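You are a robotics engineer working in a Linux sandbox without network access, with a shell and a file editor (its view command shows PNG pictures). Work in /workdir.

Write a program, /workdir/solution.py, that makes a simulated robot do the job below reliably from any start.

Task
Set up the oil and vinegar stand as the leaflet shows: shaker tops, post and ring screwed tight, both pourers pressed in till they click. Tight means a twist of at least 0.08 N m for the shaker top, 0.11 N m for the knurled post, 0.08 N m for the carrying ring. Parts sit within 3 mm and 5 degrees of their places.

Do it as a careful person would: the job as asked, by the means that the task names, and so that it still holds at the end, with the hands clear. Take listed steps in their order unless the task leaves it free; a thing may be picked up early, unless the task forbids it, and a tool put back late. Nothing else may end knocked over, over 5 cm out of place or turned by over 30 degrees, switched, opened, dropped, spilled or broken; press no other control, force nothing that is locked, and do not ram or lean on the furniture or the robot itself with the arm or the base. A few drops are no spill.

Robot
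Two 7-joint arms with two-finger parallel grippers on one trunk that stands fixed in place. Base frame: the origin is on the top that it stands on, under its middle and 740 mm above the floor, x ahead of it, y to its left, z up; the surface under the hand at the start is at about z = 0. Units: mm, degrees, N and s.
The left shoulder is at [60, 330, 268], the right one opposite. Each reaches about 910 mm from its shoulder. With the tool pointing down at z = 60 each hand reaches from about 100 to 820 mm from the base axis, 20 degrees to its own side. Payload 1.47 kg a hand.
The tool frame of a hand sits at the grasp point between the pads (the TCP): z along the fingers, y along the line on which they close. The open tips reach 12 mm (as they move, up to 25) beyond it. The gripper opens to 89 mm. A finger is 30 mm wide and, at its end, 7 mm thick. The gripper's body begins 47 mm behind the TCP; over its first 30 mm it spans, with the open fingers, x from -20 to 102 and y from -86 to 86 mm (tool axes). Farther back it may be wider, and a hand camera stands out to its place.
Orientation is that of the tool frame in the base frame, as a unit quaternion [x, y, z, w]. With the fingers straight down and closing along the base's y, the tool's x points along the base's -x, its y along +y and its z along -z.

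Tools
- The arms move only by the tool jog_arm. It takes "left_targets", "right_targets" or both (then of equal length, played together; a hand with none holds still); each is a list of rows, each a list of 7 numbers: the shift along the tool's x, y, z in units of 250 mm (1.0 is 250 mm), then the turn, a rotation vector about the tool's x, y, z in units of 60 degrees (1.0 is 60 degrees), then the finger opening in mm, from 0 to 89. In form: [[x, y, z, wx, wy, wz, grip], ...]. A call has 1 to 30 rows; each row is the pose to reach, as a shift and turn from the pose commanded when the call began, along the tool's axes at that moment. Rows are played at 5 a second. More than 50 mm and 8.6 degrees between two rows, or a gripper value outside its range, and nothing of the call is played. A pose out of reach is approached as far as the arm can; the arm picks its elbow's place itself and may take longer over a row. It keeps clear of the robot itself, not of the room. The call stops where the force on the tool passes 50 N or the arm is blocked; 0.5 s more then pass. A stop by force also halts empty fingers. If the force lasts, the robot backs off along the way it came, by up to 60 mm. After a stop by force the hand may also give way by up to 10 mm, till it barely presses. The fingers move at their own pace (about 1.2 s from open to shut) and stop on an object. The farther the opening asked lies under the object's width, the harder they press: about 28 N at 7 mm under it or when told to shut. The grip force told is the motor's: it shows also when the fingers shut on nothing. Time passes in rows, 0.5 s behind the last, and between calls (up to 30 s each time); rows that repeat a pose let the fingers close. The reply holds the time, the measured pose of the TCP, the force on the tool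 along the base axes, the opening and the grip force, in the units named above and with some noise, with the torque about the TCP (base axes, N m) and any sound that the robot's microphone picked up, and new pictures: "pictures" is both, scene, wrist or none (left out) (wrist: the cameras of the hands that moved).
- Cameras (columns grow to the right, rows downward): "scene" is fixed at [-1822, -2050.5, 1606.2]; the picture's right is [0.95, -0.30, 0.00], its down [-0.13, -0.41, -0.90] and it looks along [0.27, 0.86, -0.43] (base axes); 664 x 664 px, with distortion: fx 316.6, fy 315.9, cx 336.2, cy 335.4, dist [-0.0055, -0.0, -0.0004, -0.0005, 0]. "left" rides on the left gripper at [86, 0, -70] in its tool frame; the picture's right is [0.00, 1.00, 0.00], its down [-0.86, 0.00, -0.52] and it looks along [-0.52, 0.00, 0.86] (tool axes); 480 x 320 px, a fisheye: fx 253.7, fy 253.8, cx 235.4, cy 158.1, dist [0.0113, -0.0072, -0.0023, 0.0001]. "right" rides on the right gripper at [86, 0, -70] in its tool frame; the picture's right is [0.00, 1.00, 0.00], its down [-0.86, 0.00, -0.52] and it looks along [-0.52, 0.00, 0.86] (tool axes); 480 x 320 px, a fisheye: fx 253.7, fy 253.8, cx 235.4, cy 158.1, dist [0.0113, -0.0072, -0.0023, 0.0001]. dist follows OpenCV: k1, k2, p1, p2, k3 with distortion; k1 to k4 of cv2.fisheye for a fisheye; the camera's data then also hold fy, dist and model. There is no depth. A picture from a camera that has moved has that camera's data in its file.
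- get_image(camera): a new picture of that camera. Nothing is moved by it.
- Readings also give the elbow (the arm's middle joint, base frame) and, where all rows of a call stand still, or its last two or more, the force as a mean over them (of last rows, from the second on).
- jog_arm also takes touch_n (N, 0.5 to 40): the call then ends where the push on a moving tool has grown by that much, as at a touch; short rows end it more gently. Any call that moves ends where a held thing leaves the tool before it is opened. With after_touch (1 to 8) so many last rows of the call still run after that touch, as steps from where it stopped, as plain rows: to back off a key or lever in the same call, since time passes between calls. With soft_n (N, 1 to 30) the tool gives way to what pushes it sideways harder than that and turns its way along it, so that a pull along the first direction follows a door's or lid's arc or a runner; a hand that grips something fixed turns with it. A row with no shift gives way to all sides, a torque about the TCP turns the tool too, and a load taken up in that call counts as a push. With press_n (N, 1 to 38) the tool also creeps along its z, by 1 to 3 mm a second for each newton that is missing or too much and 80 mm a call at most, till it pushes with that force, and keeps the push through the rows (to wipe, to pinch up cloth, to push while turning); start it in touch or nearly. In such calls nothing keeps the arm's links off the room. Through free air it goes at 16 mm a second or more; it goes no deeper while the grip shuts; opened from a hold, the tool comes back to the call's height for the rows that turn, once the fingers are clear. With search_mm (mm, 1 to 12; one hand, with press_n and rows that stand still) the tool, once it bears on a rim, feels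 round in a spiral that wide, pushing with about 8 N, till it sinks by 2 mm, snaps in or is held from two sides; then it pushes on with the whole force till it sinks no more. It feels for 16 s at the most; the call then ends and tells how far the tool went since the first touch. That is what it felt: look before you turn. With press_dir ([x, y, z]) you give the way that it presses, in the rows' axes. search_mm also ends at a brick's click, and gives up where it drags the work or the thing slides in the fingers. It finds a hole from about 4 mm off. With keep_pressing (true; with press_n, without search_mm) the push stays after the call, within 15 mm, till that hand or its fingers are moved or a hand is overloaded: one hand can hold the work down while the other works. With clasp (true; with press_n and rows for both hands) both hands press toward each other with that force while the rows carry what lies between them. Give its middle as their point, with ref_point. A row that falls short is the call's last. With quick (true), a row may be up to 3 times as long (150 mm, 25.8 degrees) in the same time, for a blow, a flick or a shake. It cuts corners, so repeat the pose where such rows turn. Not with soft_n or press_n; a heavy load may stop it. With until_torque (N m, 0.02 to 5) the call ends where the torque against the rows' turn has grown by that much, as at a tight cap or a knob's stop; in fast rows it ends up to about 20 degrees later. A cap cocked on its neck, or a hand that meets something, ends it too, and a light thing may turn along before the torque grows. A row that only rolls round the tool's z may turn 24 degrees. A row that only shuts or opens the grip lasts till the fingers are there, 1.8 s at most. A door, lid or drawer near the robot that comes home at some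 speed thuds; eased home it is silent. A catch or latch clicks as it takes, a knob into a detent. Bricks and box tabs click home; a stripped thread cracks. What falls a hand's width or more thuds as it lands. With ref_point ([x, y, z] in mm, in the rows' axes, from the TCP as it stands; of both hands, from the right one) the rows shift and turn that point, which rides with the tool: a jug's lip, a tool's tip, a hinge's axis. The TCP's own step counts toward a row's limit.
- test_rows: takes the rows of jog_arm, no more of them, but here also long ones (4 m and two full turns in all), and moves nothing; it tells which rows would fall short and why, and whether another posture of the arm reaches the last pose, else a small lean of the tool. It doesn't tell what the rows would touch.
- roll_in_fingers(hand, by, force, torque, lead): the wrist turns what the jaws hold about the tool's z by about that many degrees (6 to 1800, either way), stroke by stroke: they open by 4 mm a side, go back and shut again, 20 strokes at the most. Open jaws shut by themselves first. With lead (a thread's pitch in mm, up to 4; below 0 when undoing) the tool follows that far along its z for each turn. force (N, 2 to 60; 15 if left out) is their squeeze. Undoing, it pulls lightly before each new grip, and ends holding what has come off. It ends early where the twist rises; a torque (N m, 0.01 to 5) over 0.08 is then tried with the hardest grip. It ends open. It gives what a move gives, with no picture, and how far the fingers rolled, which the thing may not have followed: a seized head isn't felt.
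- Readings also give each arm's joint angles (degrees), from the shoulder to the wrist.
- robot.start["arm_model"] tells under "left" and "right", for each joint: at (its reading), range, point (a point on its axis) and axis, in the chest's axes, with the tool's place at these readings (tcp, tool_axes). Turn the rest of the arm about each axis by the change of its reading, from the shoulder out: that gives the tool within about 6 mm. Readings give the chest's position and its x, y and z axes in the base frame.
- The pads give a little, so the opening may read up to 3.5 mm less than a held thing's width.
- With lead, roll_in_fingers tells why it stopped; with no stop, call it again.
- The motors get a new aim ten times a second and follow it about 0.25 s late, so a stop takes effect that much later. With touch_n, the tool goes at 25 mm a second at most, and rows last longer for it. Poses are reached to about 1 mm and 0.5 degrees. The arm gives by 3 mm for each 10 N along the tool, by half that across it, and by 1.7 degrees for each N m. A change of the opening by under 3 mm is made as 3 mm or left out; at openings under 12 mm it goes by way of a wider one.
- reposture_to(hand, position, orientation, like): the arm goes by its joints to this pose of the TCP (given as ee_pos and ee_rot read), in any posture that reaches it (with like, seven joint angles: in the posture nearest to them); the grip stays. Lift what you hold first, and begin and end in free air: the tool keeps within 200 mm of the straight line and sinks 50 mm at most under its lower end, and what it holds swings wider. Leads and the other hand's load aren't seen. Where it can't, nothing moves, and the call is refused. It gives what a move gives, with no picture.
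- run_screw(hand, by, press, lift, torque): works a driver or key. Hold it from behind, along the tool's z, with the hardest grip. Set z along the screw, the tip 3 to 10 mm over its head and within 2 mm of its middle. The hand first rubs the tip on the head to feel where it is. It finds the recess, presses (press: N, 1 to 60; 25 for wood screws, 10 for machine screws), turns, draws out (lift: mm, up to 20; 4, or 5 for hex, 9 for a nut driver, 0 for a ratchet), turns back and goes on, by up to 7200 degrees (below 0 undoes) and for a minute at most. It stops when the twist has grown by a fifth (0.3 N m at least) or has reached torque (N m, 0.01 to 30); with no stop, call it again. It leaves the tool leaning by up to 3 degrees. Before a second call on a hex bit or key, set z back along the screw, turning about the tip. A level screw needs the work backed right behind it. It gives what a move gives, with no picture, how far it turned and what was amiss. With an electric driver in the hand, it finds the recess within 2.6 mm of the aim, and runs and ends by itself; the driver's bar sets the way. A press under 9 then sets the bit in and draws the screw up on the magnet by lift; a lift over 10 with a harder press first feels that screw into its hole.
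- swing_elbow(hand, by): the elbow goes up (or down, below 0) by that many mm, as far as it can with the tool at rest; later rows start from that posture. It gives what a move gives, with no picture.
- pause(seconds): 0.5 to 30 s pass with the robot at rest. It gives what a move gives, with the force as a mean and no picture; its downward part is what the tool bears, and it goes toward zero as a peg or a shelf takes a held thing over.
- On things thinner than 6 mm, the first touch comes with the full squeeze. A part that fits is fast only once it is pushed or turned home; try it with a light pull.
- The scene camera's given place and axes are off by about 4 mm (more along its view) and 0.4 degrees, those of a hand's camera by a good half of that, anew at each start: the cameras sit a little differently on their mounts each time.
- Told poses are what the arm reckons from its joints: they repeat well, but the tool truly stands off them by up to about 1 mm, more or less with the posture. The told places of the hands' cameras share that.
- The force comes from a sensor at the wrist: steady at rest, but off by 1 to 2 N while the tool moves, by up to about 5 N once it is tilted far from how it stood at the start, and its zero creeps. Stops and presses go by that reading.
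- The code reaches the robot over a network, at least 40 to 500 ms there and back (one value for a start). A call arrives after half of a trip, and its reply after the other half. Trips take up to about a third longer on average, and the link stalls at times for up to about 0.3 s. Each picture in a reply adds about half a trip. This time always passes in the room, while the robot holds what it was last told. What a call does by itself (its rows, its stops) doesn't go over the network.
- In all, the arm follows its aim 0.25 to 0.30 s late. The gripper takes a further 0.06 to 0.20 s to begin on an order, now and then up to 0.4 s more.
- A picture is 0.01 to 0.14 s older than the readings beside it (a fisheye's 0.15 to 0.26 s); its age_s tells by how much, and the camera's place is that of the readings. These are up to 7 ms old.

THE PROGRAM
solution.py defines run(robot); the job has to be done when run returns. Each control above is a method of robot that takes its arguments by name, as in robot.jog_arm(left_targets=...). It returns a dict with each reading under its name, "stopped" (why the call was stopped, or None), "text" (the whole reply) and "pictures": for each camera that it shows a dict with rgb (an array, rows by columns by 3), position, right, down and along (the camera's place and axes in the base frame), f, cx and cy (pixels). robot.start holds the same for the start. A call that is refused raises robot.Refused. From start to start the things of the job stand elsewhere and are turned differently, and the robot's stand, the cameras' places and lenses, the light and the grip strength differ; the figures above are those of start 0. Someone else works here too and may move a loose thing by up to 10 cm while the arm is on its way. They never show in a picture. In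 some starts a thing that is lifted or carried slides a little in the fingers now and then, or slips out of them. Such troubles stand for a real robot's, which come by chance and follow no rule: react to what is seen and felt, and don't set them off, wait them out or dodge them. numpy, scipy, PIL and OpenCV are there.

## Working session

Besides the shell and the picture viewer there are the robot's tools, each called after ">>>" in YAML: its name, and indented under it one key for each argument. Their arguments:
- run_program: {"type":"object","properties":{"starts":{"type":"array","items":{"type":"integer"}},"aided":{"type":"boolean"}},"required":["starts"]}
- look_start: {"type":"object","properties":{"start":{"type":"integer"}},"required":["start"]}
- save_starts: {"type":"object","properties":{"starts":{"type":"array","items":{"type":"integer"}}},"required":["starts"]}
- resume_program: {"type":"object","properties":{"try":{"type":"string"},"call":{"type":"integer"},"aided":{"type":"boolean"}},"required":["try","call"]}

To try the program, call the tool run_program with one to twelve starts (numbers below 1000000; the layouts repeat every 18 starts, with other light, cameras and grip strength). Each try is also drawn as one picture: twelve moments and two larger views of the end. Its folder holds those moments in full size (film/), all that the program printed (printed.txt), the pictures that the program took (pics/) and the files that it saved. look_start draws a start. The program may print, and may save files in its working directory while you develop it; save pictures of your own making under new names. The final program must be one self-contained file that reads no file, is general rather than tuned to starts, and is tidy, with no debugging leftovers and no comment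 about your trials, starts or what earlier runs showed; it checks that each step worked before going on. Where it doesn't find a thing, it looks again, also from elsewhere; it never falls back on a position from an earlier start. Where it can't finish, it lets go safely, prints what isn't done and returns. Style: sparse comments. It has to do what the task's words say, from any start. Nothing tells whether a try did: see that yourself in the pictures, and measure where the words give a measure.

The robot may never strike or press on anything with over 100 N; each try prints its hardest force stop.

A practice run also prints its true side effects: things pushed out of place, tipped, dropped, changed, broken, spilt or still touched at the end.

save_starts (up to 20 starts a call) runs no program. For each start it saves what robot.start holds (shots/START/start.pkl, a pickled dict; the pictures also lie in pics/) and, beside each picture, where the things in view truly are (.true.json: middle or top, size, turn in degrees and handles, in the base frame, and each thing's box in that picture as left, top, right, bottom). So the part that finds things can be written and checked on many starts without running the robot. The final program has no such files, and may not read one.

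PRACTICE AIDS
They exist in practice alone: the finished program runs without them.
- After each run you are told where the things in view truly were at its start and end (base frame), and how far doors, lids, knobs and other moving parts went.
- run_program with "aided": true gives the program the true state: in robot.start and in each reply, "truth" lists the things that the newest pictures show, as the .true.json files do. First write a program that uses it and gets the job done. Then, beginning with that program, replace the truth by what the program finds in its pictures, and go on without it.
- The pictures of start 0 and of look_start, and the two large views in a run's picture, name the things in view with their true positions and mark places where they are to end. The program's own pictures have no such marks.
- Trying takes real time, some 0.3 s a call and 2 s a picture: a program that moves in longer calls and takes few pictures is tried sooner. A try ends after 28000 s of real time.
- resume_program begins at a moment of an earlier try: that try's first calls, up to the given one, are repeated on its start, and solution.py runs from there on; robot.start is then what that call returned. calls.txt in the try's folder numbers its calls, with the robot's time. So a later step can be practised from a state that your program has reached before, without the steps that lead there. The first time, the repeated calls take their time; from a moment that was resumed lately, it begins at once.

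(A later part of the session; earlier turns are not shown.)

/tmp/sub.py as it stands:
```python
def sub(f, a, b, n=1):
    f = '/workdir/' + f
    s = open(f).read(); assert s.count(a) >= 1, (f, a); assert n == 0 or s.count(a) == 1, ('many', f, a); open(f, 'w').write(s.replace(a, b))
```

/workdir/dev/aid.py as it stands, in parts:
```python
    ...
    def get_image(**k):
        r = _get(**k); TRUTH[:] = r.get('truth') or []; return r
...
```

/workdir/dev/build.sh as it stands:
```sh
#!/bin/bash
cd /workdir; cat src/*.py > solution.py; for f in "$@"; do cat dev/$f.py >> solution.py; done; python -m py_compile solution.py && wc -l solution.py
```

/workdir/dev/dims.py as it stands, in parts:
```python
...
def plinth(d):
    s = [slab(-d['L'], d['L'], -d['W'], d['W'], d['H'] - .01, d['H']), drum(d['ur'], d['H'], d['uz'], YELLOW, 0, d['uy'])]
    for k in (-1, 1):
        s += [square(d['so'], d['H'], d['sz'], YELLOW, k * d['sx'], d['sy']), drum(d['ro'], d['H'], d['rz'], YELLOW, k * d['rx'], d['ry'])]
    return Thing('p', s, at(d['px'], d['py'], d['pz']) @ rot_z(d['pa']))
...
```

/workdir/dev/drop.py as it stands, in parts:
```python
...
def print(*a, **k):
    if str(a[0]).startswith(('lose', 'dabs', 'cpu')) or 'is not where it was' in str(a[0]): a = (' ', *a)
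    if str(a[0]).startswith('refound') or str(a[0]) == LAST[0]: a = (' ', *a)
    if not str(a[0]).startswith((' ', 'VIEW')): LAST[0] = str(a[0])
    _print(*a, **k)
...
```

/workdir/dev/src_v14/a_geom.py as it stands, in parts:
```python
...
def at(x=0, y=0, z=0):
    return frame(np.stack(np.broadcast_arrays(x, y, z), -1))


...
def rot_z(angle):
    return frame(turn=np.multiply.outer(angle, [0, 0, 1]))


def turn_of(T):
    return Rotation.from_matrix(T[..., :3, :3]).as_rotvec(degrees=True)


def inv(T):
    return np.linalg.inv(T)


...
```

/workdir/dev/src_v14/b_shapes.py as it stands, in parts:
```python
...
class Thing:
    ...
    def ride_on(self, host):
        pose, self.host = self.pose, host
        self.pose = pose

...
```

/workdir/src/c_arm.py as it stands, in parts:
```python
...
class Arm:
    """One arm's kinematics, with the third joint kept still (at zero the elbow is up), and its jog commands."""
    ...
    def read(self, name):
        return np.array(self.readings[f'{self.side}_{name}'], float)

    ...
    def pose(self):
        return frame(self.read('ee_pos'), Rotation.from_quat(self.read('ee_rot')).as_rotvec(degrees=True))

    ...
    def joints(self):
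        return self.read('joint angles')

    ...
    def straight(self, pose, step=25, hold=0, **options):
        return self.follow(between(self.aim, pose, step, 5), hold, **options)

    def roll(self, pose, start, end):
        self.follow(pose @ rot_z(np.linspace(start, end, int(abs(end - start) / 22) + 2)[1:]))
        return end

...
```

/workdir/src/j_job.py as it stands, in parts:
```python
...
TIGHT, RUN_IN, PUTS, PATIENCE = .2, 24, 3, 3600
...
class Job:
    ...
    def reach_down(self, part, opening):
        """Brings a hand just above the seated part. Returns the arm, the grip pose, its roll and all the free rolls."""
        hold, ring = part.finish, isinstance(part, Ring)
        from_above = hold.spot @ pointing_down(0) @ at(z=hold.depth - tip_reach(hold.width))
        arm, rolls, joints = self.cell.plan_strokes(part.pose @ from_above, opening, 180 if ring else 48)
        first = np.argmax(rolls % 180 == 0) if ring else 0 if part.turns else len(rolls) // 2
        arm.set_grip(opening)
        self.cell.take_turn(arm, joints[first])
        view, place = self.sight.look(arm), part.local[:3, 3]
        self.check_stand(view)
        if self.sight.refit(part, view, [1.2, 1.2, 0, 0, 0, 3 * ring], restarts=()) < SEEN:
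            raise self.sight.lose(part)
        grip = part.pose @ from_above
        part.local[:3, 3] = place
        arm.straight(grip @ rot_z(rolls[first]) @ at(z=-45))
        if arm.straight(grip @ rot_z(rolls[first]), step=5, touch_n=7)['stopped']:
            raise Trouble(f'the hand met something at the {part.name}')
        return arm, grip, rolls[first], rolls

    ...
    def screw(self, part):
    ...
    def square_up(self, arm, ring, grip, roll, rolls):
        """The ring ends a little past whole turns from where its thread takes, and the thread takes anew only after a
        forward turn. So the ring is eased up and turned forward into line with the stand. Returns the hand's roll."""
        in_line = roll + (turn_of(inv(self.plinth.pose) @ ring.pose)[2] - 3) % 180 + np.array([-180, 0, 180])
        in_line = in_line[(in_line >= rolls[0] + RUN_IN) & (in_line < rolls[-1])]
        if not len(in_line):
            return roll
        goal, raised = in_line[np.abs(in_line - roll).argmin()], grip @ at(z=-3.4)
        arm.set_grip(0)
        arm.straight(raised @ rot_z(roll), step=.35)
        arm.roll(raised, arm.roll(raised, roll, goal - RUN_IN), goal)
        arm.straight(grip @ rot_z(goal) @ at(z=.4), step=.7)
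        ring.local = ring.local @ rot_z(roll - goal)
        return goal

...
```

```bash
cd /workdir && grep -n "def plan_strokes" -A32 src/f_cell.py && cat > dev/x_ring2.py <<'E'

def run(robot):
    st = dict(robot.start)
    arm = Arm(robot, 'left', st); arm.grip = 0; home = arm.aim
    def say(m, look=False):
        t = [(t['centre'], t['yaw'], t['tilt']) for t in robot.get_image(camera='left').get('truth', []) if 'ring' in t['name']] if look else ''
        print(m, np.round(arm.pose[:3, 3], 1), np.round(turn_of(inv(home) @ arm.pose)[2], 1), arm.width, arm.read('wrist_force'), arm.read('wrist_torque')[2], arm.joints[6], t)
    say('closed', 1)
    raised = home @ at(z=-3.4)
    arm.straight(raised, step=.35); say('raised', 1)
    r = 0
    for k in range(12):
        r = arm.roll(raised, r, r - 3); say('back', 1)
        if arm.pose[2, 3] > home[2, 3] + 2:
            break
    arm.roll(raised, r, 18); say('rolled', 1)
    arm.roll(raised, 18, 42); say('rolled', 1)
    arm.straight(home @ rot_z(42) @ at(z=.4), step=.7); say('down', 1)
E
dev/build.sh x_ring2
```

```text
269:    def plan_strokes(self, grip, opening, least):
270-        """The arm with the widest free range of rolls about a grip from above; these rolls, and their joints."""
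271-        plans = []
272-        for arm in self.arms:
273-            rolls = np.arange(0, 360, 6.)
274-            poses = grip @ rot_z(rolls)
275-            q, cost = self.rate(arm, poses, poses @ at(z=-HOVER), opening)
276-            free = np.isfinite(cost) & (cost <= max(25, cost.min() + 8) + self.doubt)
277-            joined = free & np.roll(free, 1) & (np.abs(q - np.roll(q, 1, 0)).max(1) < 20)
278-            for first in np.nonzero(free & ~joined)[0]:
279-                n = np.argmin(np.roll(joined, -first - 1)) + 1
280-                busy = np.abs(arm.joints - arm.parked).max() > 5
281-                if 6 * n > least:
282-                    plans.append((n * (2 if busy else 1), arm, rolls[first] + 6 * np.arange(n), np.roll(q, -first, 0)[:n]))
283-        if not plans:
284-            raise Trouble('no room to turn the hand')
285-        return max(plans, key=lambda plan: plan[0])[1:]
286-
287-
1914 solution.py
```

>>> resume_program:
  try: "072_start91"
  call: 215
  aided: true

```text
start 91: the program ran to its end; ended at 371 s after 11 calls; force stops 0; side effects: ladoxydo handle is still touched; picture: runs/075_start91/film.png
truly, at the start (base frame, mm): salt shaker middle [241.0, 56.0, 29.0], turned -151.0 degrees; pepper shaker middle [199.0, 108.0, 29.0], turned -60.0 degrees; oil bottle middle [27.0, 148.0, 58.0], turned -20.0 degrees; vinegar bottle middle [143.0, 48.0, 58.0], turned -103.0 degrees; shaker top middle [366.0, -253.0, 9.0], turned -34.0 degrees; shaker top middle [669.0, -63.0, 9.0], turned 92.0 degrees; knurled post middle [495.0, -181.0, 75.0], turned -54.0 degrees; carrying ring middle [208.0, -196.0, 7.0], turned -142.0 degrees; pourer middle [430.0, -17.0, 11.0], turned -145.0 degrees; pourer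 middle [395.0, -336.0, 11.0], turned 12.0 degrees; leaflet middle [474.0, 191.0, 133.0], turned -51.0 degrees; fittings block middle [530.0, -229.0, 10.0], turned -54.0 degrees; marble plinth middle [322.0, -102.0, 20.0], turned -45.0 degrees
truly, at the end (base frame, mm): salt shaker middle [265.0, -96.0, 49.0], turned -135.0 degrees; pepper shaker middle [328.0, -160.0, 49.0], turned -46.0 degrees; oil bottle middle [27.0, 148.0, 58.0], turned -20.0 degrees; vinegar bottle middle [143.0, 48.0, 58.0], turned -103.0 degrees; shaker top middle [265.0, -96.0, 77.0], turned 139.0 degrees; shaker top middle [328.0, -160.0, 77.0], turned -159.0 degrees; knurled post middle [330.0, -94.0, 90.0], turned -41.0 degrees; carrying ring middle [330.0, -94.0, 183.0], turned -45.0 degrees; pourer middle [430.0, -17.0, 11.0], turned -145.0 degrees; pourer middle [395.0, -336.0, 11.0], turned 12.0 degrees; marble plinth middle [322.0, -102.0, 20.0], turned -45.0 degrees; fittings block middle [530.0, -229.0, 10.0], turned -54.0 degrees; leaflet middle [474.0, 191.0, 133.0], turned -51.0 degrees
closed [330.7 -93.9 210.5] 0.0 6.8 [ 1. -1.  0.] -0.01 55.5 [([330.0, -94.0, 183.0], -3.0, 0)]
raised [330.6 -93.8 210.5] 0.0 6.8 [ 1.8 -2.2 -6.6] -0.01 55.5 [([330.0, -94.0, 183.0], -3.0, 0)]
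back [331.5 -95.5 219.3] -2.9 6.8 [ 0.9 -0.6  0.7] -0.01 58.3 [([331.0, -94.0, 187.0], 0.0, 0)]
rolled [330.1 -93.6 213.9] 18.3 6.8 [ 1.  -0.8 -0.7] 0.01 37.3 [([330.0, -94.0, 186.0], -21.0, 0)]
rolled [329.8 -93.8 213.5] 42.0 6.8 [ 1.2 -0.6 -0.5] 0.0 13.8 [([330.0, -94.0, 186.0], -45.0, 0)]
down [330.4 -94.  210.7] 41.9 6.8 [ 1.3 -0.5  0. ] 0.01 13.9 [([330.0, -94.0, 183.0], -45.0, 0)]
```

```bash
cd /workdir && cat > dev/x_ring2.py <<'E'

def run(robot):
    st = dict(robot.start)
    arm = Arm(robot, 'left', st); arm.grip = 0; home = arm.aim
    def say(m, look=False):
        t = [(t['centre'], t['yaw'], t['tilt']) for t in robot.get_image(camera='left').get('truth', []) if 'ring' in t['name'] or 'post' in t['name']] if look else ''
        print(m, np.round(arm.pose[:3, 3], 1), np.round(turn_of(inv(home) @ arm.pose)[2], 1), arm.width, arm.read('wrist_force'), arm.read('wrist_torque')[2], arm.joints[6], t)
    say('closed', 1)
    raised = home @ at(z=-3.4)
    r = 0
    for k in range(3):
        r = arm.roll(home, r, r - 4); say('back', 1)
    arm.straight(raised @ rot_z(r), step=.35); say('raised', 1)
    arm.roll(raised, r, 18); say('rolled', 1)
    arm.roll(raised, 18, 42); say('rolled', 1)
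    arm.straight(home @ rot_z(42) @ at(z=.4), step=.7); say('down', 1)
E
dev/build.sh x_ring2
```

```text
1912 solution.py
```

>>> resume_program:
  try: "072_start91"
  call: 215
  aided: true

```text
start 91: the program ran to its end; ended at 374 s after 15 calls; force stops 0; side effects: ladoxydo handle is still touched; picture: runs/076_start91/film.png
truly, at the start (base frame, mm): salt shaker middle [241.0, 56.0, 29.0], turned -151.0 degrees; pepper shaker middle [199.0, 108.0, 29.0], turned -60.0 degrees; oil bottle middle [27.0, 148.0, 58.0], turned -20.0 degrees; vinegar bottle middle [143.0, 48.0, 58.0], turned -103.0 degrees; shaker top middle [366.0, -253.0, 9.0], turned -34.0 degrees; shaker top middle [669.0, -63.0, 9.0], turned 92.0 degrees; knurled post middle [495.0, -181.0, 75.0], turned -54.0 degrees; carrying ring middle [208.0, -196.0, 7.0], turned -142.0 degrees; pourer middle [430.0, -17.0, 11.0], turned -145.0 degrees; pourer middle [395.0, -336.0, 11.0], turned 12.0 degrees; leaflet middle [474.0, 191.0, 133.0], turned -51.0 degrees; fittings block middle [530.0, -229.0, 10.0], turned -54.0 degrees; marble plinth middle [322.0, -102.0, 20.0], turned -45.0 degrees
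truly, at the end (base frame, mm): salt shaker middle [265.0, -96.0, 49.0], turned -135.0 degrees; pepper shaker middle [329.0, -160.0, 49.0], turned -46.0 degrees; oil bottle middle [27.0, 148.0, 58.0], turned -20.0 degrees; vinegar bottle middle [143.0, 48.0, 58.0], turned -103.0 degrees; shaker top middle [265.0, -96.0, 77.0], turned 139.0 degrees; shaker top middle [329.0, -160.0, 77.0], turned -159.0 degrees; knurled post middle [330.0, -94.0, 90.0], turned -35.0 degrees; carrying ring middle [330.0, -94.0, 183.0], turned -45.0 degrees; pourer middle [430.0, -17.0, 11.0], turned -145.0 degrees; pourer middle [395.0, -336.0, 11.0], turned 12.0 degrees; marble plinth middle [322.0, -102.0, 20.0], turned -45.0 degrees; fittings block middle [530.0, -229.0, 10.0], turned -54.0 degrees; leaflet middle [474.0, 191.0, 133.0], turned -51.0 degrees
closed [330.7 -93.9 210.5] 0.0 6.8 [ 1. -1.  0.] -0.01 55.5 [([330.0, -94.0, 90.0], -41.0, 0), ([330.0, -94.0, 183.0], -3.0, 0)]
back [330.7 -93.9 210.5] -4.1 6.8 [ 1.2 -1.   0.1] 0.0 59.5 [([330.0, -94.0, 90.0], -41.0, 0), ([330.0, -94.0, 183.0], 1.0, 0)]
back [330.7 -94.  210.5] -7.6 6.8 [ 1.1 -0.8  0.1] -0.17 63.0 [([330.0, -94.0, 90.0], -39.0, 0), ([330.0, -94.0, 183.0], 5.0, 0)]
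back [330.7 -94.  210.5] -11.7 6.8 [ 0.8 -0.3  0.4] -0.14 67.2 [([330.0, -94.0, 90.0], -35.0, 0), ([330.0, -94.0, 183.0], 9.0, 0)]
raised [330.4 -94.  213.6] -11.9 6.8 [ 0.9 -0.8 -0.6] 0.0 67.4 [([330.0, -94.0, 90.0], -35.0, 0), ([330.0, -94.0, 186.0], 9.0, 0)]
rolled [329.9 -94.2 214.6] 18.1 6.8 [ 0.6 -0.4 -0.4] 0.01 37.6 [([330.0, -94.0, 90.0], -35.0, 0), ([330.0, -94.0, 186.0], -21.0, 0)]
rolled [330.2 -94.2 213.8] 42.1 6.8 [ 1.  -0.5 -0.6] 0.0 13.7 [([330.0, -94.0, 90.0], -35.0, 0), ([330.0, -94.0, 186.0], -45.0, 0)]
down [330.2 -93.9 210.5] 41.9 6.8 [ 1.2 -0.8  0.1] 0.01 13.9 [([330.0, -94.0, 90.0], -35.0, 0), ([330.0, -94.0, 183.0], -45.0, 0)]
```

```bash
cd /workdir && python - <<'E'
exec(open('/tmp/sub.py').read())
sub('src/j_job.py', """        arm.straight(raised @ rot_z(roll), step=.35)
        arm.roll(raised, arm.roll(raised, roll, goal - RUN_IN), goal)
""", """        # A thread that has taken is freed only under the pull; turning it back otherwise would loosen the post.
        for back in range(0, 12, 2):
            arm.straight(raised @ rot_z(roll - back), step=.35)
            if (arm.aim - arm.pose)[2, 3] < 2:
                arm.roll(raised, arm.roll(raised, roll - back, goal - RUN_IN), goal)
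                break
        else:
            goal = roll
""")
sub('src/j_job.py', """        first = np.argmax(rolls % 180 == 0) if ring else 0 if part.turns else len(rolls) // 2
""", """        first = np.abs(rolls - 180 * round(rolls.mean() / 180)).argmin() if ring else 0 if part.turns else len(rolls) // 2
""")
E
grep -n "def between" -A10 src/a_geom.py; cat dev/resume.py; cat dev/mkresume.py | head -40; sed -n 205,222p runs/072_start91/calls.txt | cut -c1-200
```

```text
80:def between(A, B, step, angle):
81-    """Poses on the straight way from A to B, without A."""
82-    D = inv(A) @ B
83-    shift, turn = D[:3, 3], turn_of(D)
84-    n = int(max(length(shift) / step, length(turn) / angle)) + 1
85-    share = np.arange(1, n + 1)[:, None] / n
86-    return A @ frame(share * shift, share * turn)
87-
88-

STATE = [('plinth', [[0.707, 0.707, 0.0, 321.127], [-0.707, 0.707, 0.0, -103.473], [0.0, 0.0, 1.0, 0.0], [0.0, 0.0, 0.0, 1.0]], None), ('leaflet', [[0.684, 0.635, 0.359, 451.745], [-0.73, 0.595, 0.337, 58.063], [0.0, -0.492, 0.87, 0.0], [0.0, 0.0, 0.0, 1.0]], None), ('block', [[-0.678, -0.735, 0.0, 519.304], [0.735, -0.678, 0.0, -218.16], [0.0, 0.0, 1.0, 0.0], [0.0, 0.0, 0.0, 1.0]], None), ('oil bottle', [[-0.746, 0.666, 0.0, 165.429], [-0.666, -0.746, 0.0, -34.453], [0.0, 0.0, 1.0, -0.0], [0.0, 0.0, 0.0, 1.0]], None), ('vinegar bottle', [[-0.435, 0.9, 0.0, 206.009], [-0.9, -0.435, 0.0, 112.021], [0.0, 0.0, 1.0, 0.0], [0.0, 0.0, 0.0, 1.0]], None), ('salt shaker', [[-0.179, 0.984, 0.0, 266.934], [-0.984, -0.179, 0.0, -314.452], [0.0, 0.0, 1.0, -0.0], [0.0, 0.0, 0.0, 1.0]], None), ('pepper shaker', [[-0.299, -0.954, 0.0, 195.679], [0.954, -0.299, 0.0, 252.459], [0.0, 0.0, 1.0, 0.0], [0.0, 0.0, 0.0, 1.0]], None), ('knurled post', [[0.456, 0.89, 0.0, 477.742], [-0.89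, 0.456, 0.0, -173.91], [0.0, 0.0, 1.0, 5.0], [0.0, 0.0, 0.0, 1.0]], None), ('carrying ring', [[0.803, 0.083, 0.59, 428.957], [0.595, -0.112, -0.796, -400.948], [-0.0, 0.99, -0.139, 10.6], [0.0, 0.0, 0.0, 1.0]], None), ('pourer', [[0.0, 0.968, 0.253, 504.298], [-0.0, 0.253, -0.968, -51.913], [-1.0, 0.0, 0.0, 11.0], [0.0, 0.0, 0.0, 1.0]], None), ('pourer', [[0.0, -0.375, 0.927, 398.246], [0.0, 0.927, 0.375, -253.628], [-1.0, 0.0, 0.0, 11.0], [0.0, 0.0, 0.0, 1.0]], None), ('shaker top', [[-0.628, 0.778, 0.0, 695.421], [-0.778, -0.628, 0.0, -230.288], [0.0, 0.0, 1.0, 0.0], [0.0, 0.0, 0.0, 1.0]], None), ('shaker top', [[0.954, -0.301, 0.0, 347.845], [0.301, 0.954, 0.0, -350.305], [0.0, 0.0, 1.0, -0.0], [0.0, 0.0, 0.0, 1.0]], None)]
STATE = [(n, None if 'salt' in n else P, h) for n, P, h in STATE]
def fold_arms(self):
    cell = self.cell
    for t, (n, P, h) in zip(cell.things, STATE): t.pose = None if P is None else np.array(P)
    for t, (n, P, h) in zip(cell.things, STATE):
        if h and P: t.ride_on(t.base); t.home = True
        if not P: t.handled = True; t.last_seen = np.array([265, -96, 90.])
    cell.set_table(cell.things[0].pose)
    self.sight.prior = around(np.array([265,-96,0]), 100)
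    self.parts = self.parts[:1]
Job.fold_arms = fold_arms
_run2 = run
def run(robot):
    row = [[0, 0, 0, 0, 0, 0, 89]]
    robot.jog_arm(left_targets=row, right_targets=row, pictures='none')
    robot.start.update(robot.pause(seconds=1))
    robot.start['pictures'] = dict((s, robot.get_image(camera=s)['pictures'][s]) for s in HANDS)
    _run2(robot)
# mkresume.py RUN VIEW : writes dev/resume.py, which starts from what was believed at that view
import pickle, sys, numpy as np
run, n = sys.argv[1], int(sys.argv[2])
d = pickle.load(open(f'/workdir/runs/{run}/v{n:03d}.pkl', 'rb'))
state = [(name, None if P is None else P.round(3).tolist(), h) for name, P, h in d['things']]
open('/workdir/dev/resume.py', 'w').write(f'''
STATE = {state!r}
def fold_arms(self):
    cell = self.cell
    for t, (n, P, h) in zip(cell.things, STATE): t.pose = None if P is None else np.array(P)
    for t, (n, P, h) in zip(cell.things, STATE):
        if h and P: t.ride_on(t.base); t.home = True
        if not P: t.handled = True
    cell.set_table(cell.things[0].pose)
    self.sight.prior = around(np.array({sys.argv[3]}), 100)
    self.parts = self.parts[:{sys.argv[4]}]
Job.fold_arms = fold_arms
_run2 = run
def run(robot):
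    row = [[0, 0, 0, 0, 0, 0, 89]]
    robot.jog_arm(left_targets=row, right_targets=row, pictures='none')
    robot.start.update(robot.pause(seconds=1))
    robot.start['pictures'] = dict((s, robot.get_image(camera=s)['pictures'][s]) for s in HANDS)
    _run2(robot)
''')
calls = [l.split() for l in open(f'/workdir/runs/{run}/calls.txt')]
print([c for c in calls if c[-1] == 'get_image'][n - 1], [(n, h) for n, P, h in state], [t for t in d['truth'] if 'top' in t['name']])
205 346.6 s pause
206 346.7 s get_image
207 348.5 s jog_arm
208 349.8 s reposture_to
209 352.7 s reposture_to
210 355.5 s reposture_to
211 356.6 s pause
212 356.8 s get_image
213 358.2 s jog_arm
214 360.6 s jog_arm
215 362.5 s jog_arm
216 365.2 s jog_arm
217 366.1 s jog_arm
218 367.1 s jog_arm
219 369.0 s jog_arm
220 369.9 s jog_arm
221 372.4 s jog_arm
222 374.0 s jog_arm
```

```bash
cd /workdir && cat > dev/x_ring2.py <<'E'

def run(robot):
    job = Job(robot); arm = [a for a in job.cell.arms if a.side == 'left'][0]; home = arm.aim
    def say(m, look=False):
        t = [(t['centre'], t['yaw'], t['tilt']) for t in robot.get_image(camera='left').get('truth', []) if 'ring' in t['name'] or 'post' in t['name']] if look else ''
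        print(m, np.round(arm.pose[:3, 3], 1), np.round(turn_of(inv(home) @ arm.pose)[2], 1), arm.width, arm.read('wrist_force'), arm.read('wrist_torque')[2], arm.joints[6], t)
    job.plinth.pose = at(322, -102, 0) @ rot_z(-45)
    post, ring = job.parts[4:6]
    post.pose = at(330, -94, 20); post.ride_on(job.plinth)
    ring.pose = at(330, -94, 154) @ rot_z(-3); ring.ride_on(post)
    jog = Arm.jog
    def logged(self, *a, **k):
        r = jog(self, *a, **k); say('jog'); return r
    Arm.jog = logged
    job.reach_down = lambda part, opening: (arm, home, 0, np.arange(-108, 220, 6.))
    job.check_seated = lambda *a: None
    job.screw(ring); say('end', 1); print(ring.turned, ring.home)
E
dev/build.sh x_ring2
```

```text
1919 solution.py
```

>>> resume_program:
  try: "072_start91"
  call: 215
  aided: true

```text
start 91: the program crashed; ended at 363 s after 0 calls; force stops 0; side effects: ladoxydo handle is still touched; picture: runs/077_start91/film.png
truly, at the start (base frame, mm): salt shaker middle [241.0, 56.0, 29.0], turned -151.0 degrees; pepper shaker middle [199.0, 108.0, 29.0], turned -60.0 degrees; oil bottle middle [27.0, 148.0, 58.0], turned -20.0 degrees; vinegar bottle middle [143.0, 48.0, 58.0], turned -103.0 degrees; shaker top middle [366.0, -253.0, 9.0], turned -34.0 degrees; shaker top middle [669.0, -63.0, 9.0], turned 92.0 degrees; knurled post middle [495.0, -181.0, 75.0], turned -54.0 degrees; carrying ring middle [208.0, -196.0, 7.0], turned -142.0 degrees; pourer middle [430.0, -17.0, 11.0], turned -145.0 degrees; pourer middle [395.0, -336.0, 11.0], turned 12.0 degrees; leaflet middle [474.0, 191.0, 133.0], turned -51.0 degrees; fittings block middle [530.0, -229.0, 10.0], turned -54.0 degrees; marble plinth middle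 [322.0, -102.0, 20.0], turned -45.0 degrees
truly, at the end (base frame, mm): salt shaker middle [265.0, -96.0, 49.0], turned -135.0 degrees; pepper shaker middle [328.0, -160.0, 49.0], turned -46.0 degrees; oil bottle middle [27.0, 148.0, 58.0], turned -20.0 degrees; vinegar bottle middle [143.0, 48.0, 58.0], turned -103.0 degrees; shaker top middle [265.0, -96.0, 77.0], turned 139.0 degrees; shaker top middle [328.0, -160.0, 77.0], turned -159.0 degrees; knurled post middle [330.0, -94.0, 90.0], turned -41.0 degrees; carrying ring middle [330.0, -94.0, 183.0], turned -3.0 degrees; pourer middle [430.0, -17.0, 11.0], turned -145.0 degrees; pourer middle [395.0, -336.0, 11.0], turned 12.0 degrees; marble plinth middle [322.0, -102.0, 20.0], turned -45.0 degrees; fittings block middle [530.0, -229.0, 10.0], turned -54.0 degrees; leaflet middle [474.0, 191.0, 133.0], turned -51.0 degrees
Traceback (most recent call last):
  File "solution.py", line 1905, in run
    job = Job(robot); arm = [a for a in job.cell.arms if a.side == 'left'][0]; home = arm.aim
  File "solution.py", line 1521, in __init__
    self.sight = Sight(self.cell)
                 ~~~~~^^^^^^^^^^^
  File "solution.py", line 1275, in __init__
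    self.told = {arm: inv(arm.pose) @ told_pose(cell.readings['pictures'][arm.side]) for arm in cell.arms}
                                                ~~~~~~~~~~~~~~~~~~~~~~~~~^^^^^^^^^^
KeyError: 'left'
```

```bash
cd /workdir && sed -i "s|^    job = Job(robot);|    robot.start['pictures'] = dict((s, robot.get_image(camera=s)['pictures'][s]) for s in HANDS)\n    job = Job(robot);|" dev/x_ring2.py && dev/build.sh x_ring2
```

```text
1920 solution.py
```

>>> resume_program:
  try: "072_start91"
  call: 215
  aided: true

```text
start 91: the program ran to its end; ended at 431 s after 37 calls; force stops 0; side effects: none; picture: runs/078_start91/film.png
truly, at the start (base frame, mm): salt shaker middle [241.0, 56.0, 29.0], turned -151.0 degrees; pepper shaker middle [199.0, 108.0, 29.0], turned -60.0 degrees; oil bottle middle [27.0, 148.0, 58.0], turned -20.0 degrees; vinegar bottle middle [143.0, 48.0, 58.0], turned -103.0 degrees; shaker top middle [366.0, -253.0, 9.0], turned -34.0 degrees; shaker top middle [669.0, -63.0, 9.0], turned 92.0 degrees; knurled post middle [495.0, -181.0, 75.0], turned -54.0 degrees; carrying ring middle [208.0, -196.0, 7.0], turned -142.0 degrees; pourer middle [430.0, -17.0, 11.0], turned -145.0 degrees; pourer middle [395.0, -336.0, 11.0], turned 12.0 degrees; leaflet middle [474.0, 191.0, 133.0], turned -51.0 degrees; fittings block middle [530.0, -229.0, 10.0], turned -54.0 degrees; marble plinth middle [322.0, -102.0, 20.0], turned -45.0 degrees
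truly, at the end (base frame, mm): salt shaker middle [265.0, -96.0, 49.0], turned -135.0 degrees; pepper shaker middle [328.0, -160.0, 49.0], turned -46.0 degrees; oil bottle middle [27.0, 148.0, 58.0], turned -20.0 degrees; vinegar bottle middle [143.0, 48.0, 58.0], turned -103.0 degrees; shaker top middle [265.0, -96.0, 77.0], turned 139.0 degrees; shaker top middle [328.0, -160.0, 77.0], turned -159.0 degrees; knurled post middle [330.0, -94.0, 90.0], turned -47.0 degrees; carrying ring middle [330.0, -94.0, 179.0], turned -47.0 degrees; pourer middle [430.0, -17.0, 11.0], turned -145.0 degrees; pourer middle [395.0, -336.0, 11.0], turned 12.0 degrees; marble plinth middle [322.0, -102.0, 20.0], turned -45.0 degrees; fittings block middle [530.0, -229.0, 10.0], turned -54.0 degrees; leaflet middle [474.0, 191.0, 133.0], turned -51.0 degrees
jog [330.7 -93.9 210.5] -0.0 6.8 [ 0.8 -1.1  0.1] -0.01 55.5 
jog [330.6 -93.8 210.5] 0.0 6.8 [ 1.7 -2.2 -6.7] -0.01 55.5 
jog [331.4 -95.6 218.9] -2.1 6.8 [ 1.1 -0.8  1. ] 0.0 57.5 
jog [330.5 -94.1 213.9] 15.2 6.8 [ 0.4 -0.3 -0.5] 0.01 40.4 
jog [330.2 -94.4 213.6] 39.1 6.8 [ 0.9 -0.7 -0.7] 0.0 16.7 
jog [330.7 -94.3 210.5] 38.9 6.8 [0.5 0.1 0.3] 0.0 16.8 
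jog [330.7 -94.3 210.5] 38.9 6.8 [0.6 0.1 0.5] 0.0 16.8 
jog [330.3 -94.1 209.9] -144.1 6.8 [ 1.  -0.5  0. ] -0.01 -159.2 
jog [330.1 -94.2 209.8] -144.1 55.4 [ 0.6 -0.8  0.1] 0.0 -159.2 
jog [330.5 -94.4 210. ] 35.9 55.4 [ 0.6 -0.5 -0.2] 0.0 19.8 
jog [330.5 -94.2 209.9] 36.0 6.8 [ 0.7 -0.3  0. ] 0.0 19.7 
jog [330.5 -93.7 209.3] -143.8 6.8 [ 0.6 -0.8  0.1] -0.01 -159.8 
jog [330.6 -93.7 209.2] -143.8 56.2 [ 0.8 -0.6  0.1] 0.0 -159.7 
jog [330.3 -93.8 209.2] 35.8 56.2 [ 0.8 -0.8 -0.2] 0.0 20.0 
jog [330.3 -93.8 209.3] 36.0 6.8 [ 1.1 -0.2  0. ] 0.0 19.9 
jog [330.4 -94.  208.7] -144.1 6.8 [ 0.9 -0.5  0.4] 0.01 -159.6 
jog [330.4 -94.  208.6] -144.0 56.2 [ 0.6 -0.3  0.4] 0.0 -159.7 
jog [330.5 -94.  208.7] 35.9 56.2 [ 0.8 -0.6  0. ] 0.0 19.5 
jog [330.6 -94.  208.6] 35.8 6.8 [ 0.8 -0.7  0.1] 0.01 19.7 
jog [330.2 -93.9 207.9] -144.0 6.8 [ 0.1 -0.3  0. ] 0.02 -159.7 
jog [330.1 -93.9 207.8] -144.0 56.2 [ 0.7 -0.5 -0.2] 0.0 -159.6 
jog [330.  -94.  208.3] 36.0 56.2 [ 0.7 -0.8  0. ] 0.0 19.8 
jog [330.  -94.  208.1] 36.0 6.8 [ 0.8 -0.6  0. ] 0.01 19.7 
jog [330.2 -94.1 207.5] -143.7 6.8 [ 1.1 -0.3  0. ] 0.02 -159.3 
jog [330.1 -94.2 207.4] -143.7 56.2 [ 0.7 -0.4  0. ] 0.01 -159.3 
jog [330.4 -94.1 206.6] 36.2 56.2 [ 0.4 -0.6 -0.3] 0.0 19.4 
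jog [330.3 -93.9 207.1] 36.3 6.8 [ 0.8 -0.3  0. ] 0.0 19.3 
jog [330.4 -94.2 206.8] -144.5 6.8 [ 0.4 -0.3  0.4] 0.15 -159.3 
jog [330.5 -94.1 206.7] -144.1 55.4 [ 0.7 -0.1  0.2] 0.0 -159.6 
jog [330.1 -94.3 206.8] 35.5 55.4 [ 0.6 -0.3 -0.1] -0.01 19.8 
jog [330.6 -94.2 206.8] 35.6 6.8 [ 0.5 -0.8  0.3] -0.03 19.7 
jog [330.5 -94.3 206.8] 44.5 6.8 [ 0.9 -0.7  0.3] 0.09 11.1 
jog [330.4 -94.3 206.7] 44.3 55.4 [ 0.9 -0.6  0.2] 0.0 11.2 
jog [330.2 -93.8 266.5] 44.3 55.1 [ 0.5 -0.3  0.1] -0.01 11.0 
end [330.2 -93.8 266.5] 44.3 55.1 [ 0.5 -0.3  0.1] -0.01 11.0 [([330.0, -94.0, 90.0], -47.0, 0), ([330.0, -94.0, 179.0], -47.0, 0)]
1085.498769748563 True
```

```bash
cd /workdir && dev/build.sh && cp solution.py dev/solution_v16.py && diff dev/solution_v15.py solution.py; awk '{ if (length($0) > m) m = length($0) } END { print m }' solution.py
```

```text
1902 solution.py
1714c1714
<         first = np.argmax(rolls % 180 == 0) if ring else 0 if part.turns else len(rolls) // 2
---
>         first = np.abs(rolls - 180 * round(rolls.mean() / 180)).argmin() if ring else 0 if part.turns else len(rolls) // 2
1791,1792c1791,1798
<         arm.straight(raised @ rot_z(roll), step=.35)
<         arm.roll(raised, arm.roll(raised, roll, goal - RUN_IN), goal)
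---
>         # A thread that has taken is freed only under the pull; turning it back otherwise would loosen the post.
>         for back in range(0, 12, 2):
>             arm.straight(raised @ rot_z(roll - back), step=.35)
>             if (arm.aim - arm.pose)[2, 3] < 2:
>                 arm.roll(raised, arm.roll(raised, roll - back, goal - RUN_IN), goal)
>                 break
>         else:
>             goal = roll
130
```

>>> run_program:
  starts: [94,95,96,97,98,99]

```text
start 94: the program ran to its end; ended at 674 s after 389 calls; force stops 0; side effects: none; picture: runs/079_start94/film.png
truly, at the start (base frame, mm): salt shaker middle [126.0, -180.0, 29.0], turned -56.0 degrees; pepper shaker middle [248.0, 88.0, 29.0], turned 19.0 degrees; oil bottle middle [264.0, 231.0, 58.0], turned -8.0 degrees; vinegar bottle middle [118.0, 135.0, 58.0], turned -6.0 degrees; shaker top middle [123.0, 3.0, 9.0], turned 1.0 degrees; shaker top middle [512.0, -113.0, 9.0], turned 52.0 degrees; knurled post middle [403.0, -184.0, 75.0], turned -45.0 degrees; carrying ring middle [378.0, -11.0, 7.0], turned 94.0 degrees; pourer middle [368.0, -299.0, 11.0], turned -77.0 degrees; pourer middle [624.0, -311.0, 11.0], turned -46.0 degrees; leaflet middle [550.0, 81.0, 133.0], turned -50.0 degrees; fittings block middle [446.0, -226.0, 10.0], turned -45.0 degrees; marble plinth middle [251.0, -102.0, 20.0], turned -45.0 degrees
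truly, at the end (base frame, mm): salt shaker middle [193.0, -96.0, 49.0], turned -45.0 degrees; pepper shaker middle [258.0, -160.0, 49.0], turned -45.0 degrees; oil bottle middle [231.0, -40.0, 78.0], turned -64.0 degrees; vinegar bottle middle [313.0, -122.0, 78.0], turned 40.0 degrees; shaker top middle [258.0, -160.0, 77.0], turned -156.0 degrees; shaker top middle [193.0, -96.0, 77.0], turned -120.0 degrees; knurled post middle [260.0, -94.0, 90.0], turned -84.0 degrees; carrying ring middle [260.0, -94.0, 179.0], turned -44.0 degrees; pourer middle [231.0, -40.0, 151.0], turned 18.0 degrees; leaflet middle [550.0, 81.0, 133.0], turned -50.0 degrees
stopped (right hand): the held thing left the tool; the commanded pose is now the measured one
The stand is set up.

start 95: the program ran to its end; ended at 675 s after 439 calls; force stops 0; side effects: none; picture: runs/079_start95/film.png
truly, at the start (base frame, mm): salt shaker middle [232.0, -69.0, 29.0], turned 56.0 degrees; pepper shaker middle [184.0, 147.0, 29.0], turned -42.0 degrees; oil bottle middle [300.0, 33.0, 58.0], turned 63.0 degrees; vinegar bottle middle [164.0, -44.0, 58.0], turned 142.0 degrees; shaker top middle [504.0, -87.0, 9.0], turned 79.0 degrees; shaker top middle [315.0, -281.0, 9.0], turned -86.0 degrees; knurled post middle [546.0, -206.0, 75.0], turned -29.0 degrees; carrying ring middle [537.0, -409.0, 7.0], turned -136.0 degrees; pourer middle [449.0, -266.0, 11.0], turned -35.0 degrees; pourer middle [683.0, -408.0, 11.0], turned 81.0 degrees; leaflet middle [626.0, 13.0, 133.0], turned -44.0 degrees; marble plinth middle [357.0, -138.0, 20.0], turned -45.0 degrees; fittings block middle [599.0, -235.0, 10.0], turned -29.0 degrees
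truly, at the end (base frame, mm): salt shaker middle [300.0, -131.0, 49.0], turned 43.0 degrees; pepper shaker middle [364.0, -195.0, 49.0], turned -46.0 degrees; oil bottle middle [338.0, -75.0, 78.0], turned 31.0 degrees; vinegar bottle middle [420.0, -157.0, 78.0], turned -142.0 degrees; shaker top middle [364.0, -195.0, 77.0], turned -120.0 degrees; shaker top middle [300.0, -131.0, 77.0], turned 94.0 degrees; knurled post middle [366.0, -129.0, 90.0], turned -33.0 degrees; carrying ring middle [366.0, -129.0, 179.0], turned 134.0 degrees; pourer middle [420.0, -157.0, 151.0], turned -47.0 degrees
The stand is set up.

start 96: the program ran to its end; ended at 604 s after 378 calls; force stops 0; side effects: none; picture: runs/079_start96/film.png
truly, at the start (base frame, mm): salt shaker middle [97.0, -135.0, 29.0], turned -69.0 degrees; pepper shaker middle [227.0, 134.0, 29.0], turned 38.0 degrees; oil bottle middle [145.0, 26.0, 58.0], turned 18.0 degrees; vinegar bottle middle [372.0, 33.0, 58.0], turned -17.0 degrees; shaker top middle [200.0, -208.0, 9.0], turned -53.0 degrees; shaker top middle [525.0, -121.0, 9.0], turned -27.0 degrees; knurled post middle [427.0, -236.0, 75.0], turned -44.0 degrees; carrying ring middle [371.0, -319.0, 7.0], turned 155.0 degrees; pourer middle [605.0, -236.0, 11.0], turned 30.0 degrees; pourer middle [670.0, -324.0, 11.0], turned 146.0 degrees; marble plinth middle [322.0, -102.0, 20.0], turned -45.0 degrees; leaflet middle [497.0, 158.0, 133.0], turned -48.0 degrees; fittings block middle [470.0, -278.0, 10.0], turned -44.0 degrees
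truly, at the end (base frame, mm): salt shaker middle [265.0, -96.0, 49.0], turned -46.0 degrees; pepper shaker middle [328.0, -160.0, 49.0], turned 46.0 degrees; oil bottle middle [302.0, -40.0, 78.0], turned 61.0 degrees; vinegar bottle middle [384.0, -123.0, 78.0], turned -9.0 degrees; shaker top middle [328.0, -160.0, 77.0], turned 170.0 degrees; shaker top middle [265.0, -96.0, 77.0], turned 128.0 degrees; knurled post middle [330.0, -94.0, 90.0], turned -61.0 degrees; carrying ring middle [330.0, -94.0, 179.0], turned -42.0 degrees; pourer middle [384.0, -123.0, 151.0], turned -34.0 degrees; leaflet middle [497.0, 158.0, 133.0], turned -48.0 degrees
The stand is set up.

start 97: the program ran to its end; ended at 681 s after 394 calls; force stops 0; side effects: none; picture: runs/079_start97/film.png
truly, at the start (base frame, mm): salt shaker middle [92.0, -86.0, 29.0], turned 29.0 degrees; pepper shaker middle [277.0, 121.0, 29.0], turned 132.0 degrees; oil bottle middle [386.0, 30.0, 58.0], turned -44.0 degrees; vinegar bottle middle [52.0, 106.0, 58.0], turned 43.0 degrees; shaker top middle [139.0, -131.0, 9.0], turned 121.0 degrees; shaker top middle [184.0, -194.0, 9.0], turned 24.0 degrees; knurled post middle [394.0, -156.0, 75.0], turned -54.0 degrees; carrying ring middle [527.0, -49.0, 7.0], turned -97.0 degrees; pourer middle [268.0, -263.0, 11.0], turned -170.0 degrees; pourer middle [442.0, -14.0, 11.0], turned -48.0 degrees; fittings block middle [430.0, -204.0, 10.0], turned -54.0 degrees; water glass middle [894.0, -124.0, 45.0], turned -20.0 degrees; leaflet middle [383.0, 239.0, 133.0], turned -42.0 degrees; marble plinth middle [251.0, -32.0, 20.0], turned -45.0 degrees
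truly, at the end (base frame, mm): salt shaker middle [194.0, -25.0, 49.0], turned 44.0 degrees; pepper shaker middle [257.0, -89.0, 49.0], turned 136.0 degrees; oil bottle middle [231.0, 31.0, 78.0], turned -67.0 degrees; vinegar bottle middle [314.0, -51.0, 78.0], turned 86.0 degrees; shaker top middle [257.0, -89.0, 77.0], turned -29.0 degrees; shaker top middle [194.0, -25.0, 77.0], turned 171.0 degrees; knurled post middle [260.0, -23.0, 90.0], turned -69.0 degrees; carrying ring middle [260.0, -23.0, 179.0], turned -44.0 degrees; pourer middle [231.0, 31.0, 151.0], turned -5.0 degrees; pourer middle [314.0, -51.0, 151.0], turned -28.0 degrees; leaflet middle [383.0, 239.0, 133.0], turned -42.0 degrees
the pourer is not where it was
The stand is set up.

start 98: the program ran to its end; ended at 690 s after 385 calls; force stops 0; side effects: none; picture: runs/079_start98/film.png
truly, at the start (base frame, mm): salt shaker middle [199.0, 226.0, 29.0], turned 98.0 degrees; pepper shaker middle [171.0, -161.0, 29.0], turned 32.0 degrees; oil bottle middle [77.0, -105.0, 58.0], turned -68.0 degrees; vinegar bottle middle [101.0, 138.0, 58.0], turned 40.0 degrees; shaker top middle [394.0, 13.0, 9.0], turned -156.0 degrees; shaker top middle [544.0, -281.0, 9.0], turned -104.0 degrees; knurled post middle [415.0, -117.0, 75.0], turned -45.0 degrees; carrying ring middle [333.0, -223.0, 7.0], turned -67.0 degrees; pourer middle [485.0, -94.0, 11.0], turned -42.0 degrees; pourer middle [416.0, -201.0, 11.0], turned -37.0 degrees; leaflet middle [545.0, 126.0, 133.0], turned -58.0 degrees; fittings block middle [457.0, -159.0, 10.0], turned -45.0 degrees; marble plinth middle [251.0, -32.0, 20.0], turned -45.0 degrees
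truly, at the end (base frame, mm): salt shaker middle [195.0, -24.0, 49.0], turned 134.0 degrees; pepper shaker middle [258.0, -89.0, 49.0], turned 45.0 degrees; oil bottle middle [233.0, 31.0, 78.0], turned 47.0 degrees; vinegar bottle middle [315.0, -51.0, 78.0], turned 116.0 degrees; shaker top middle [258.0, -89.0, 77.0], turned 16.0 degrees; shaker top middle [195.0, -24.0, 77.0], turned 113.0 degrees; knurled post middle [261.0, -23.0, 90.0], turned -2.0 degrees; carrying ring middle [261.0, -23.0, 179.0], turned -44.0 degrees; pourer middle [233.0, 31.0, 151.0], turned 149.0 degrees; pourer middle [315.0, -51.0, 151.0], turned -1.0 degrees; leaflet middle [545.0, 126.0, 133.0], turned -58.0 degrees
The stand is set up.

start 99: the program ran to its end; ended at 671 s after 412 calls; force stops 0; side effects: none; picture: runs/079_start99/film.png
truly, at the start (base frame, mm): salt shaker middle [285.0, 72.0, 29.0], turned -176.0 degrees; pepper shaker middle [263.0, -248.0, 29.0], turned -161.0 degrees; oil bottle middle [78.0, 80.0, 58.0], turned -126.0 degrees; vinegar bottle middle [439.0, -7.0, 58.0], turned 26.0 degrees; shaker top middle [185.0, -172.0, 9.0], turned -144.0 degrees; shaker top middle [481.0, -475.0, 9.0], turned 1.0 degrees; knurled post middle [509.0, -219.0, 75.0], turned -45.0 degrees; carrying ring middle [413.0, -378.0, 7.0], turned -17.0 degrees; pourer middle [673.0, -133.0, 11.0], turned -68.0 degrees; pourer middle [575.0, -449.0, 11.0], turned -42.0 degrees; leaflet middle [532.0, 175.0, 133.0], turned -55.0 degrees; fittings block middle [552.0, -262.0, 10.0], turned -45.0 degrees; marble plinth middle [357.0, -138.0, 20.0], turned -45.0 degrees
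truly, at the end (base frame, mm): salt shaker middle [300.0, -131.0, 49.0], turned 133.0 degrees; pepper shaker middle [364.0, -195.0, 49.0], turned -135.0 degrees; oil bottle middle [338.0, -76.0, 78.0], turned 86.0 degrees; vinegar bottle middle [420.0, -157.0, 78.0], turned 21.0 degrees; shaker top middle [300.0, -131.0, 77.0], turned 44.0 degrees; shaker top middle [364.0, -195.0, 77.0], turned -94.0 degrees; knurled post middle [366.0, -129.0, 90.0], turned -38.0 degrees; carrying ring middle [366.0, -129.0, 179.0], turned -42.0 degrees; pourer middle [420.0, -157.0, 151.0], turned -59.0 degrees; leaflet middle [532.0, 175.0, 133.0], turned -55.0 degrees
The stand is set up.
```

```bash
cd /workdir && cat dev/final.py; ls runs/079_start94 runs/079_start94/film; ls runs/079_start94/pics | tail -8
```

```text
# final.py RUN : true places in the last views against the seats, and a sheet of the last pictures
exec(open('/workdir/dev/load.py').read())
ims, lab = [], []
for d in sorted(glob.glob(f'/workdir/runs/{sys.argv[1]}*')):
    fs = sorted(glob.glob(d + '/v???.pkl'))
    if fs:
        v = load_view(fs[-1]); T = v.truth; pl = [t for t in T if 'plinth' in t['name']][0]
        P = inv(at(*pl['centre'][:2]) @ rot_z(pl['yaw']))
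        want = [('salt', *SQUARE_SEATS[0], 49), ('pepper', *SQUARE_SEATS[1], 49), *[('top', *s, 77) for s in SQUARE_SEATS], ('post', *STUD, 90), ('ring', *STUD, 179), ('oil', *ROUND_SEATS[0], 78), ('vinegar', *ROUND_SEATS[1], 78), *[('pourer', *s, 151) for s in ROUND_SEATS]]
        print(os.path.basename(d), *('%s %.1f/%d' % (k, *min([(length(apply(P, np.array([t['centre']]))[0] - p), t['tilt']) for t in T if k in t['name']], default=(99, 99))) for k, *p in want))
    p = sorted(f for f in glob.glob(d + '/pics/*.png') if 'scene' not in f)[-1]
    ims.append(cv2.imread(p)); lab.append(os.path.basename(d))
sheet(ims, 3, labels=lab)
runs/079_start94:
calls.txt
film
film.png
pics
printed.txt
solution.py

runs/079_start94/film:
00_0s.png
01_26s.png
02_63s.png
03_90s.png
04_124s.png
05_164s.png
06_228s.png
07_286s.png
08_397s.png
09_492s.png
10_640s.png
11_674s.png
413_right.json
413_right.png
419_right.json
419_right.png
430_right.json
430_right.png
435_right.json
435_right.png
```

```bash
cd /workdir && export OMP_NUM_THREADS=1 && python dev/final.py 079
```

```text
(no output)
```

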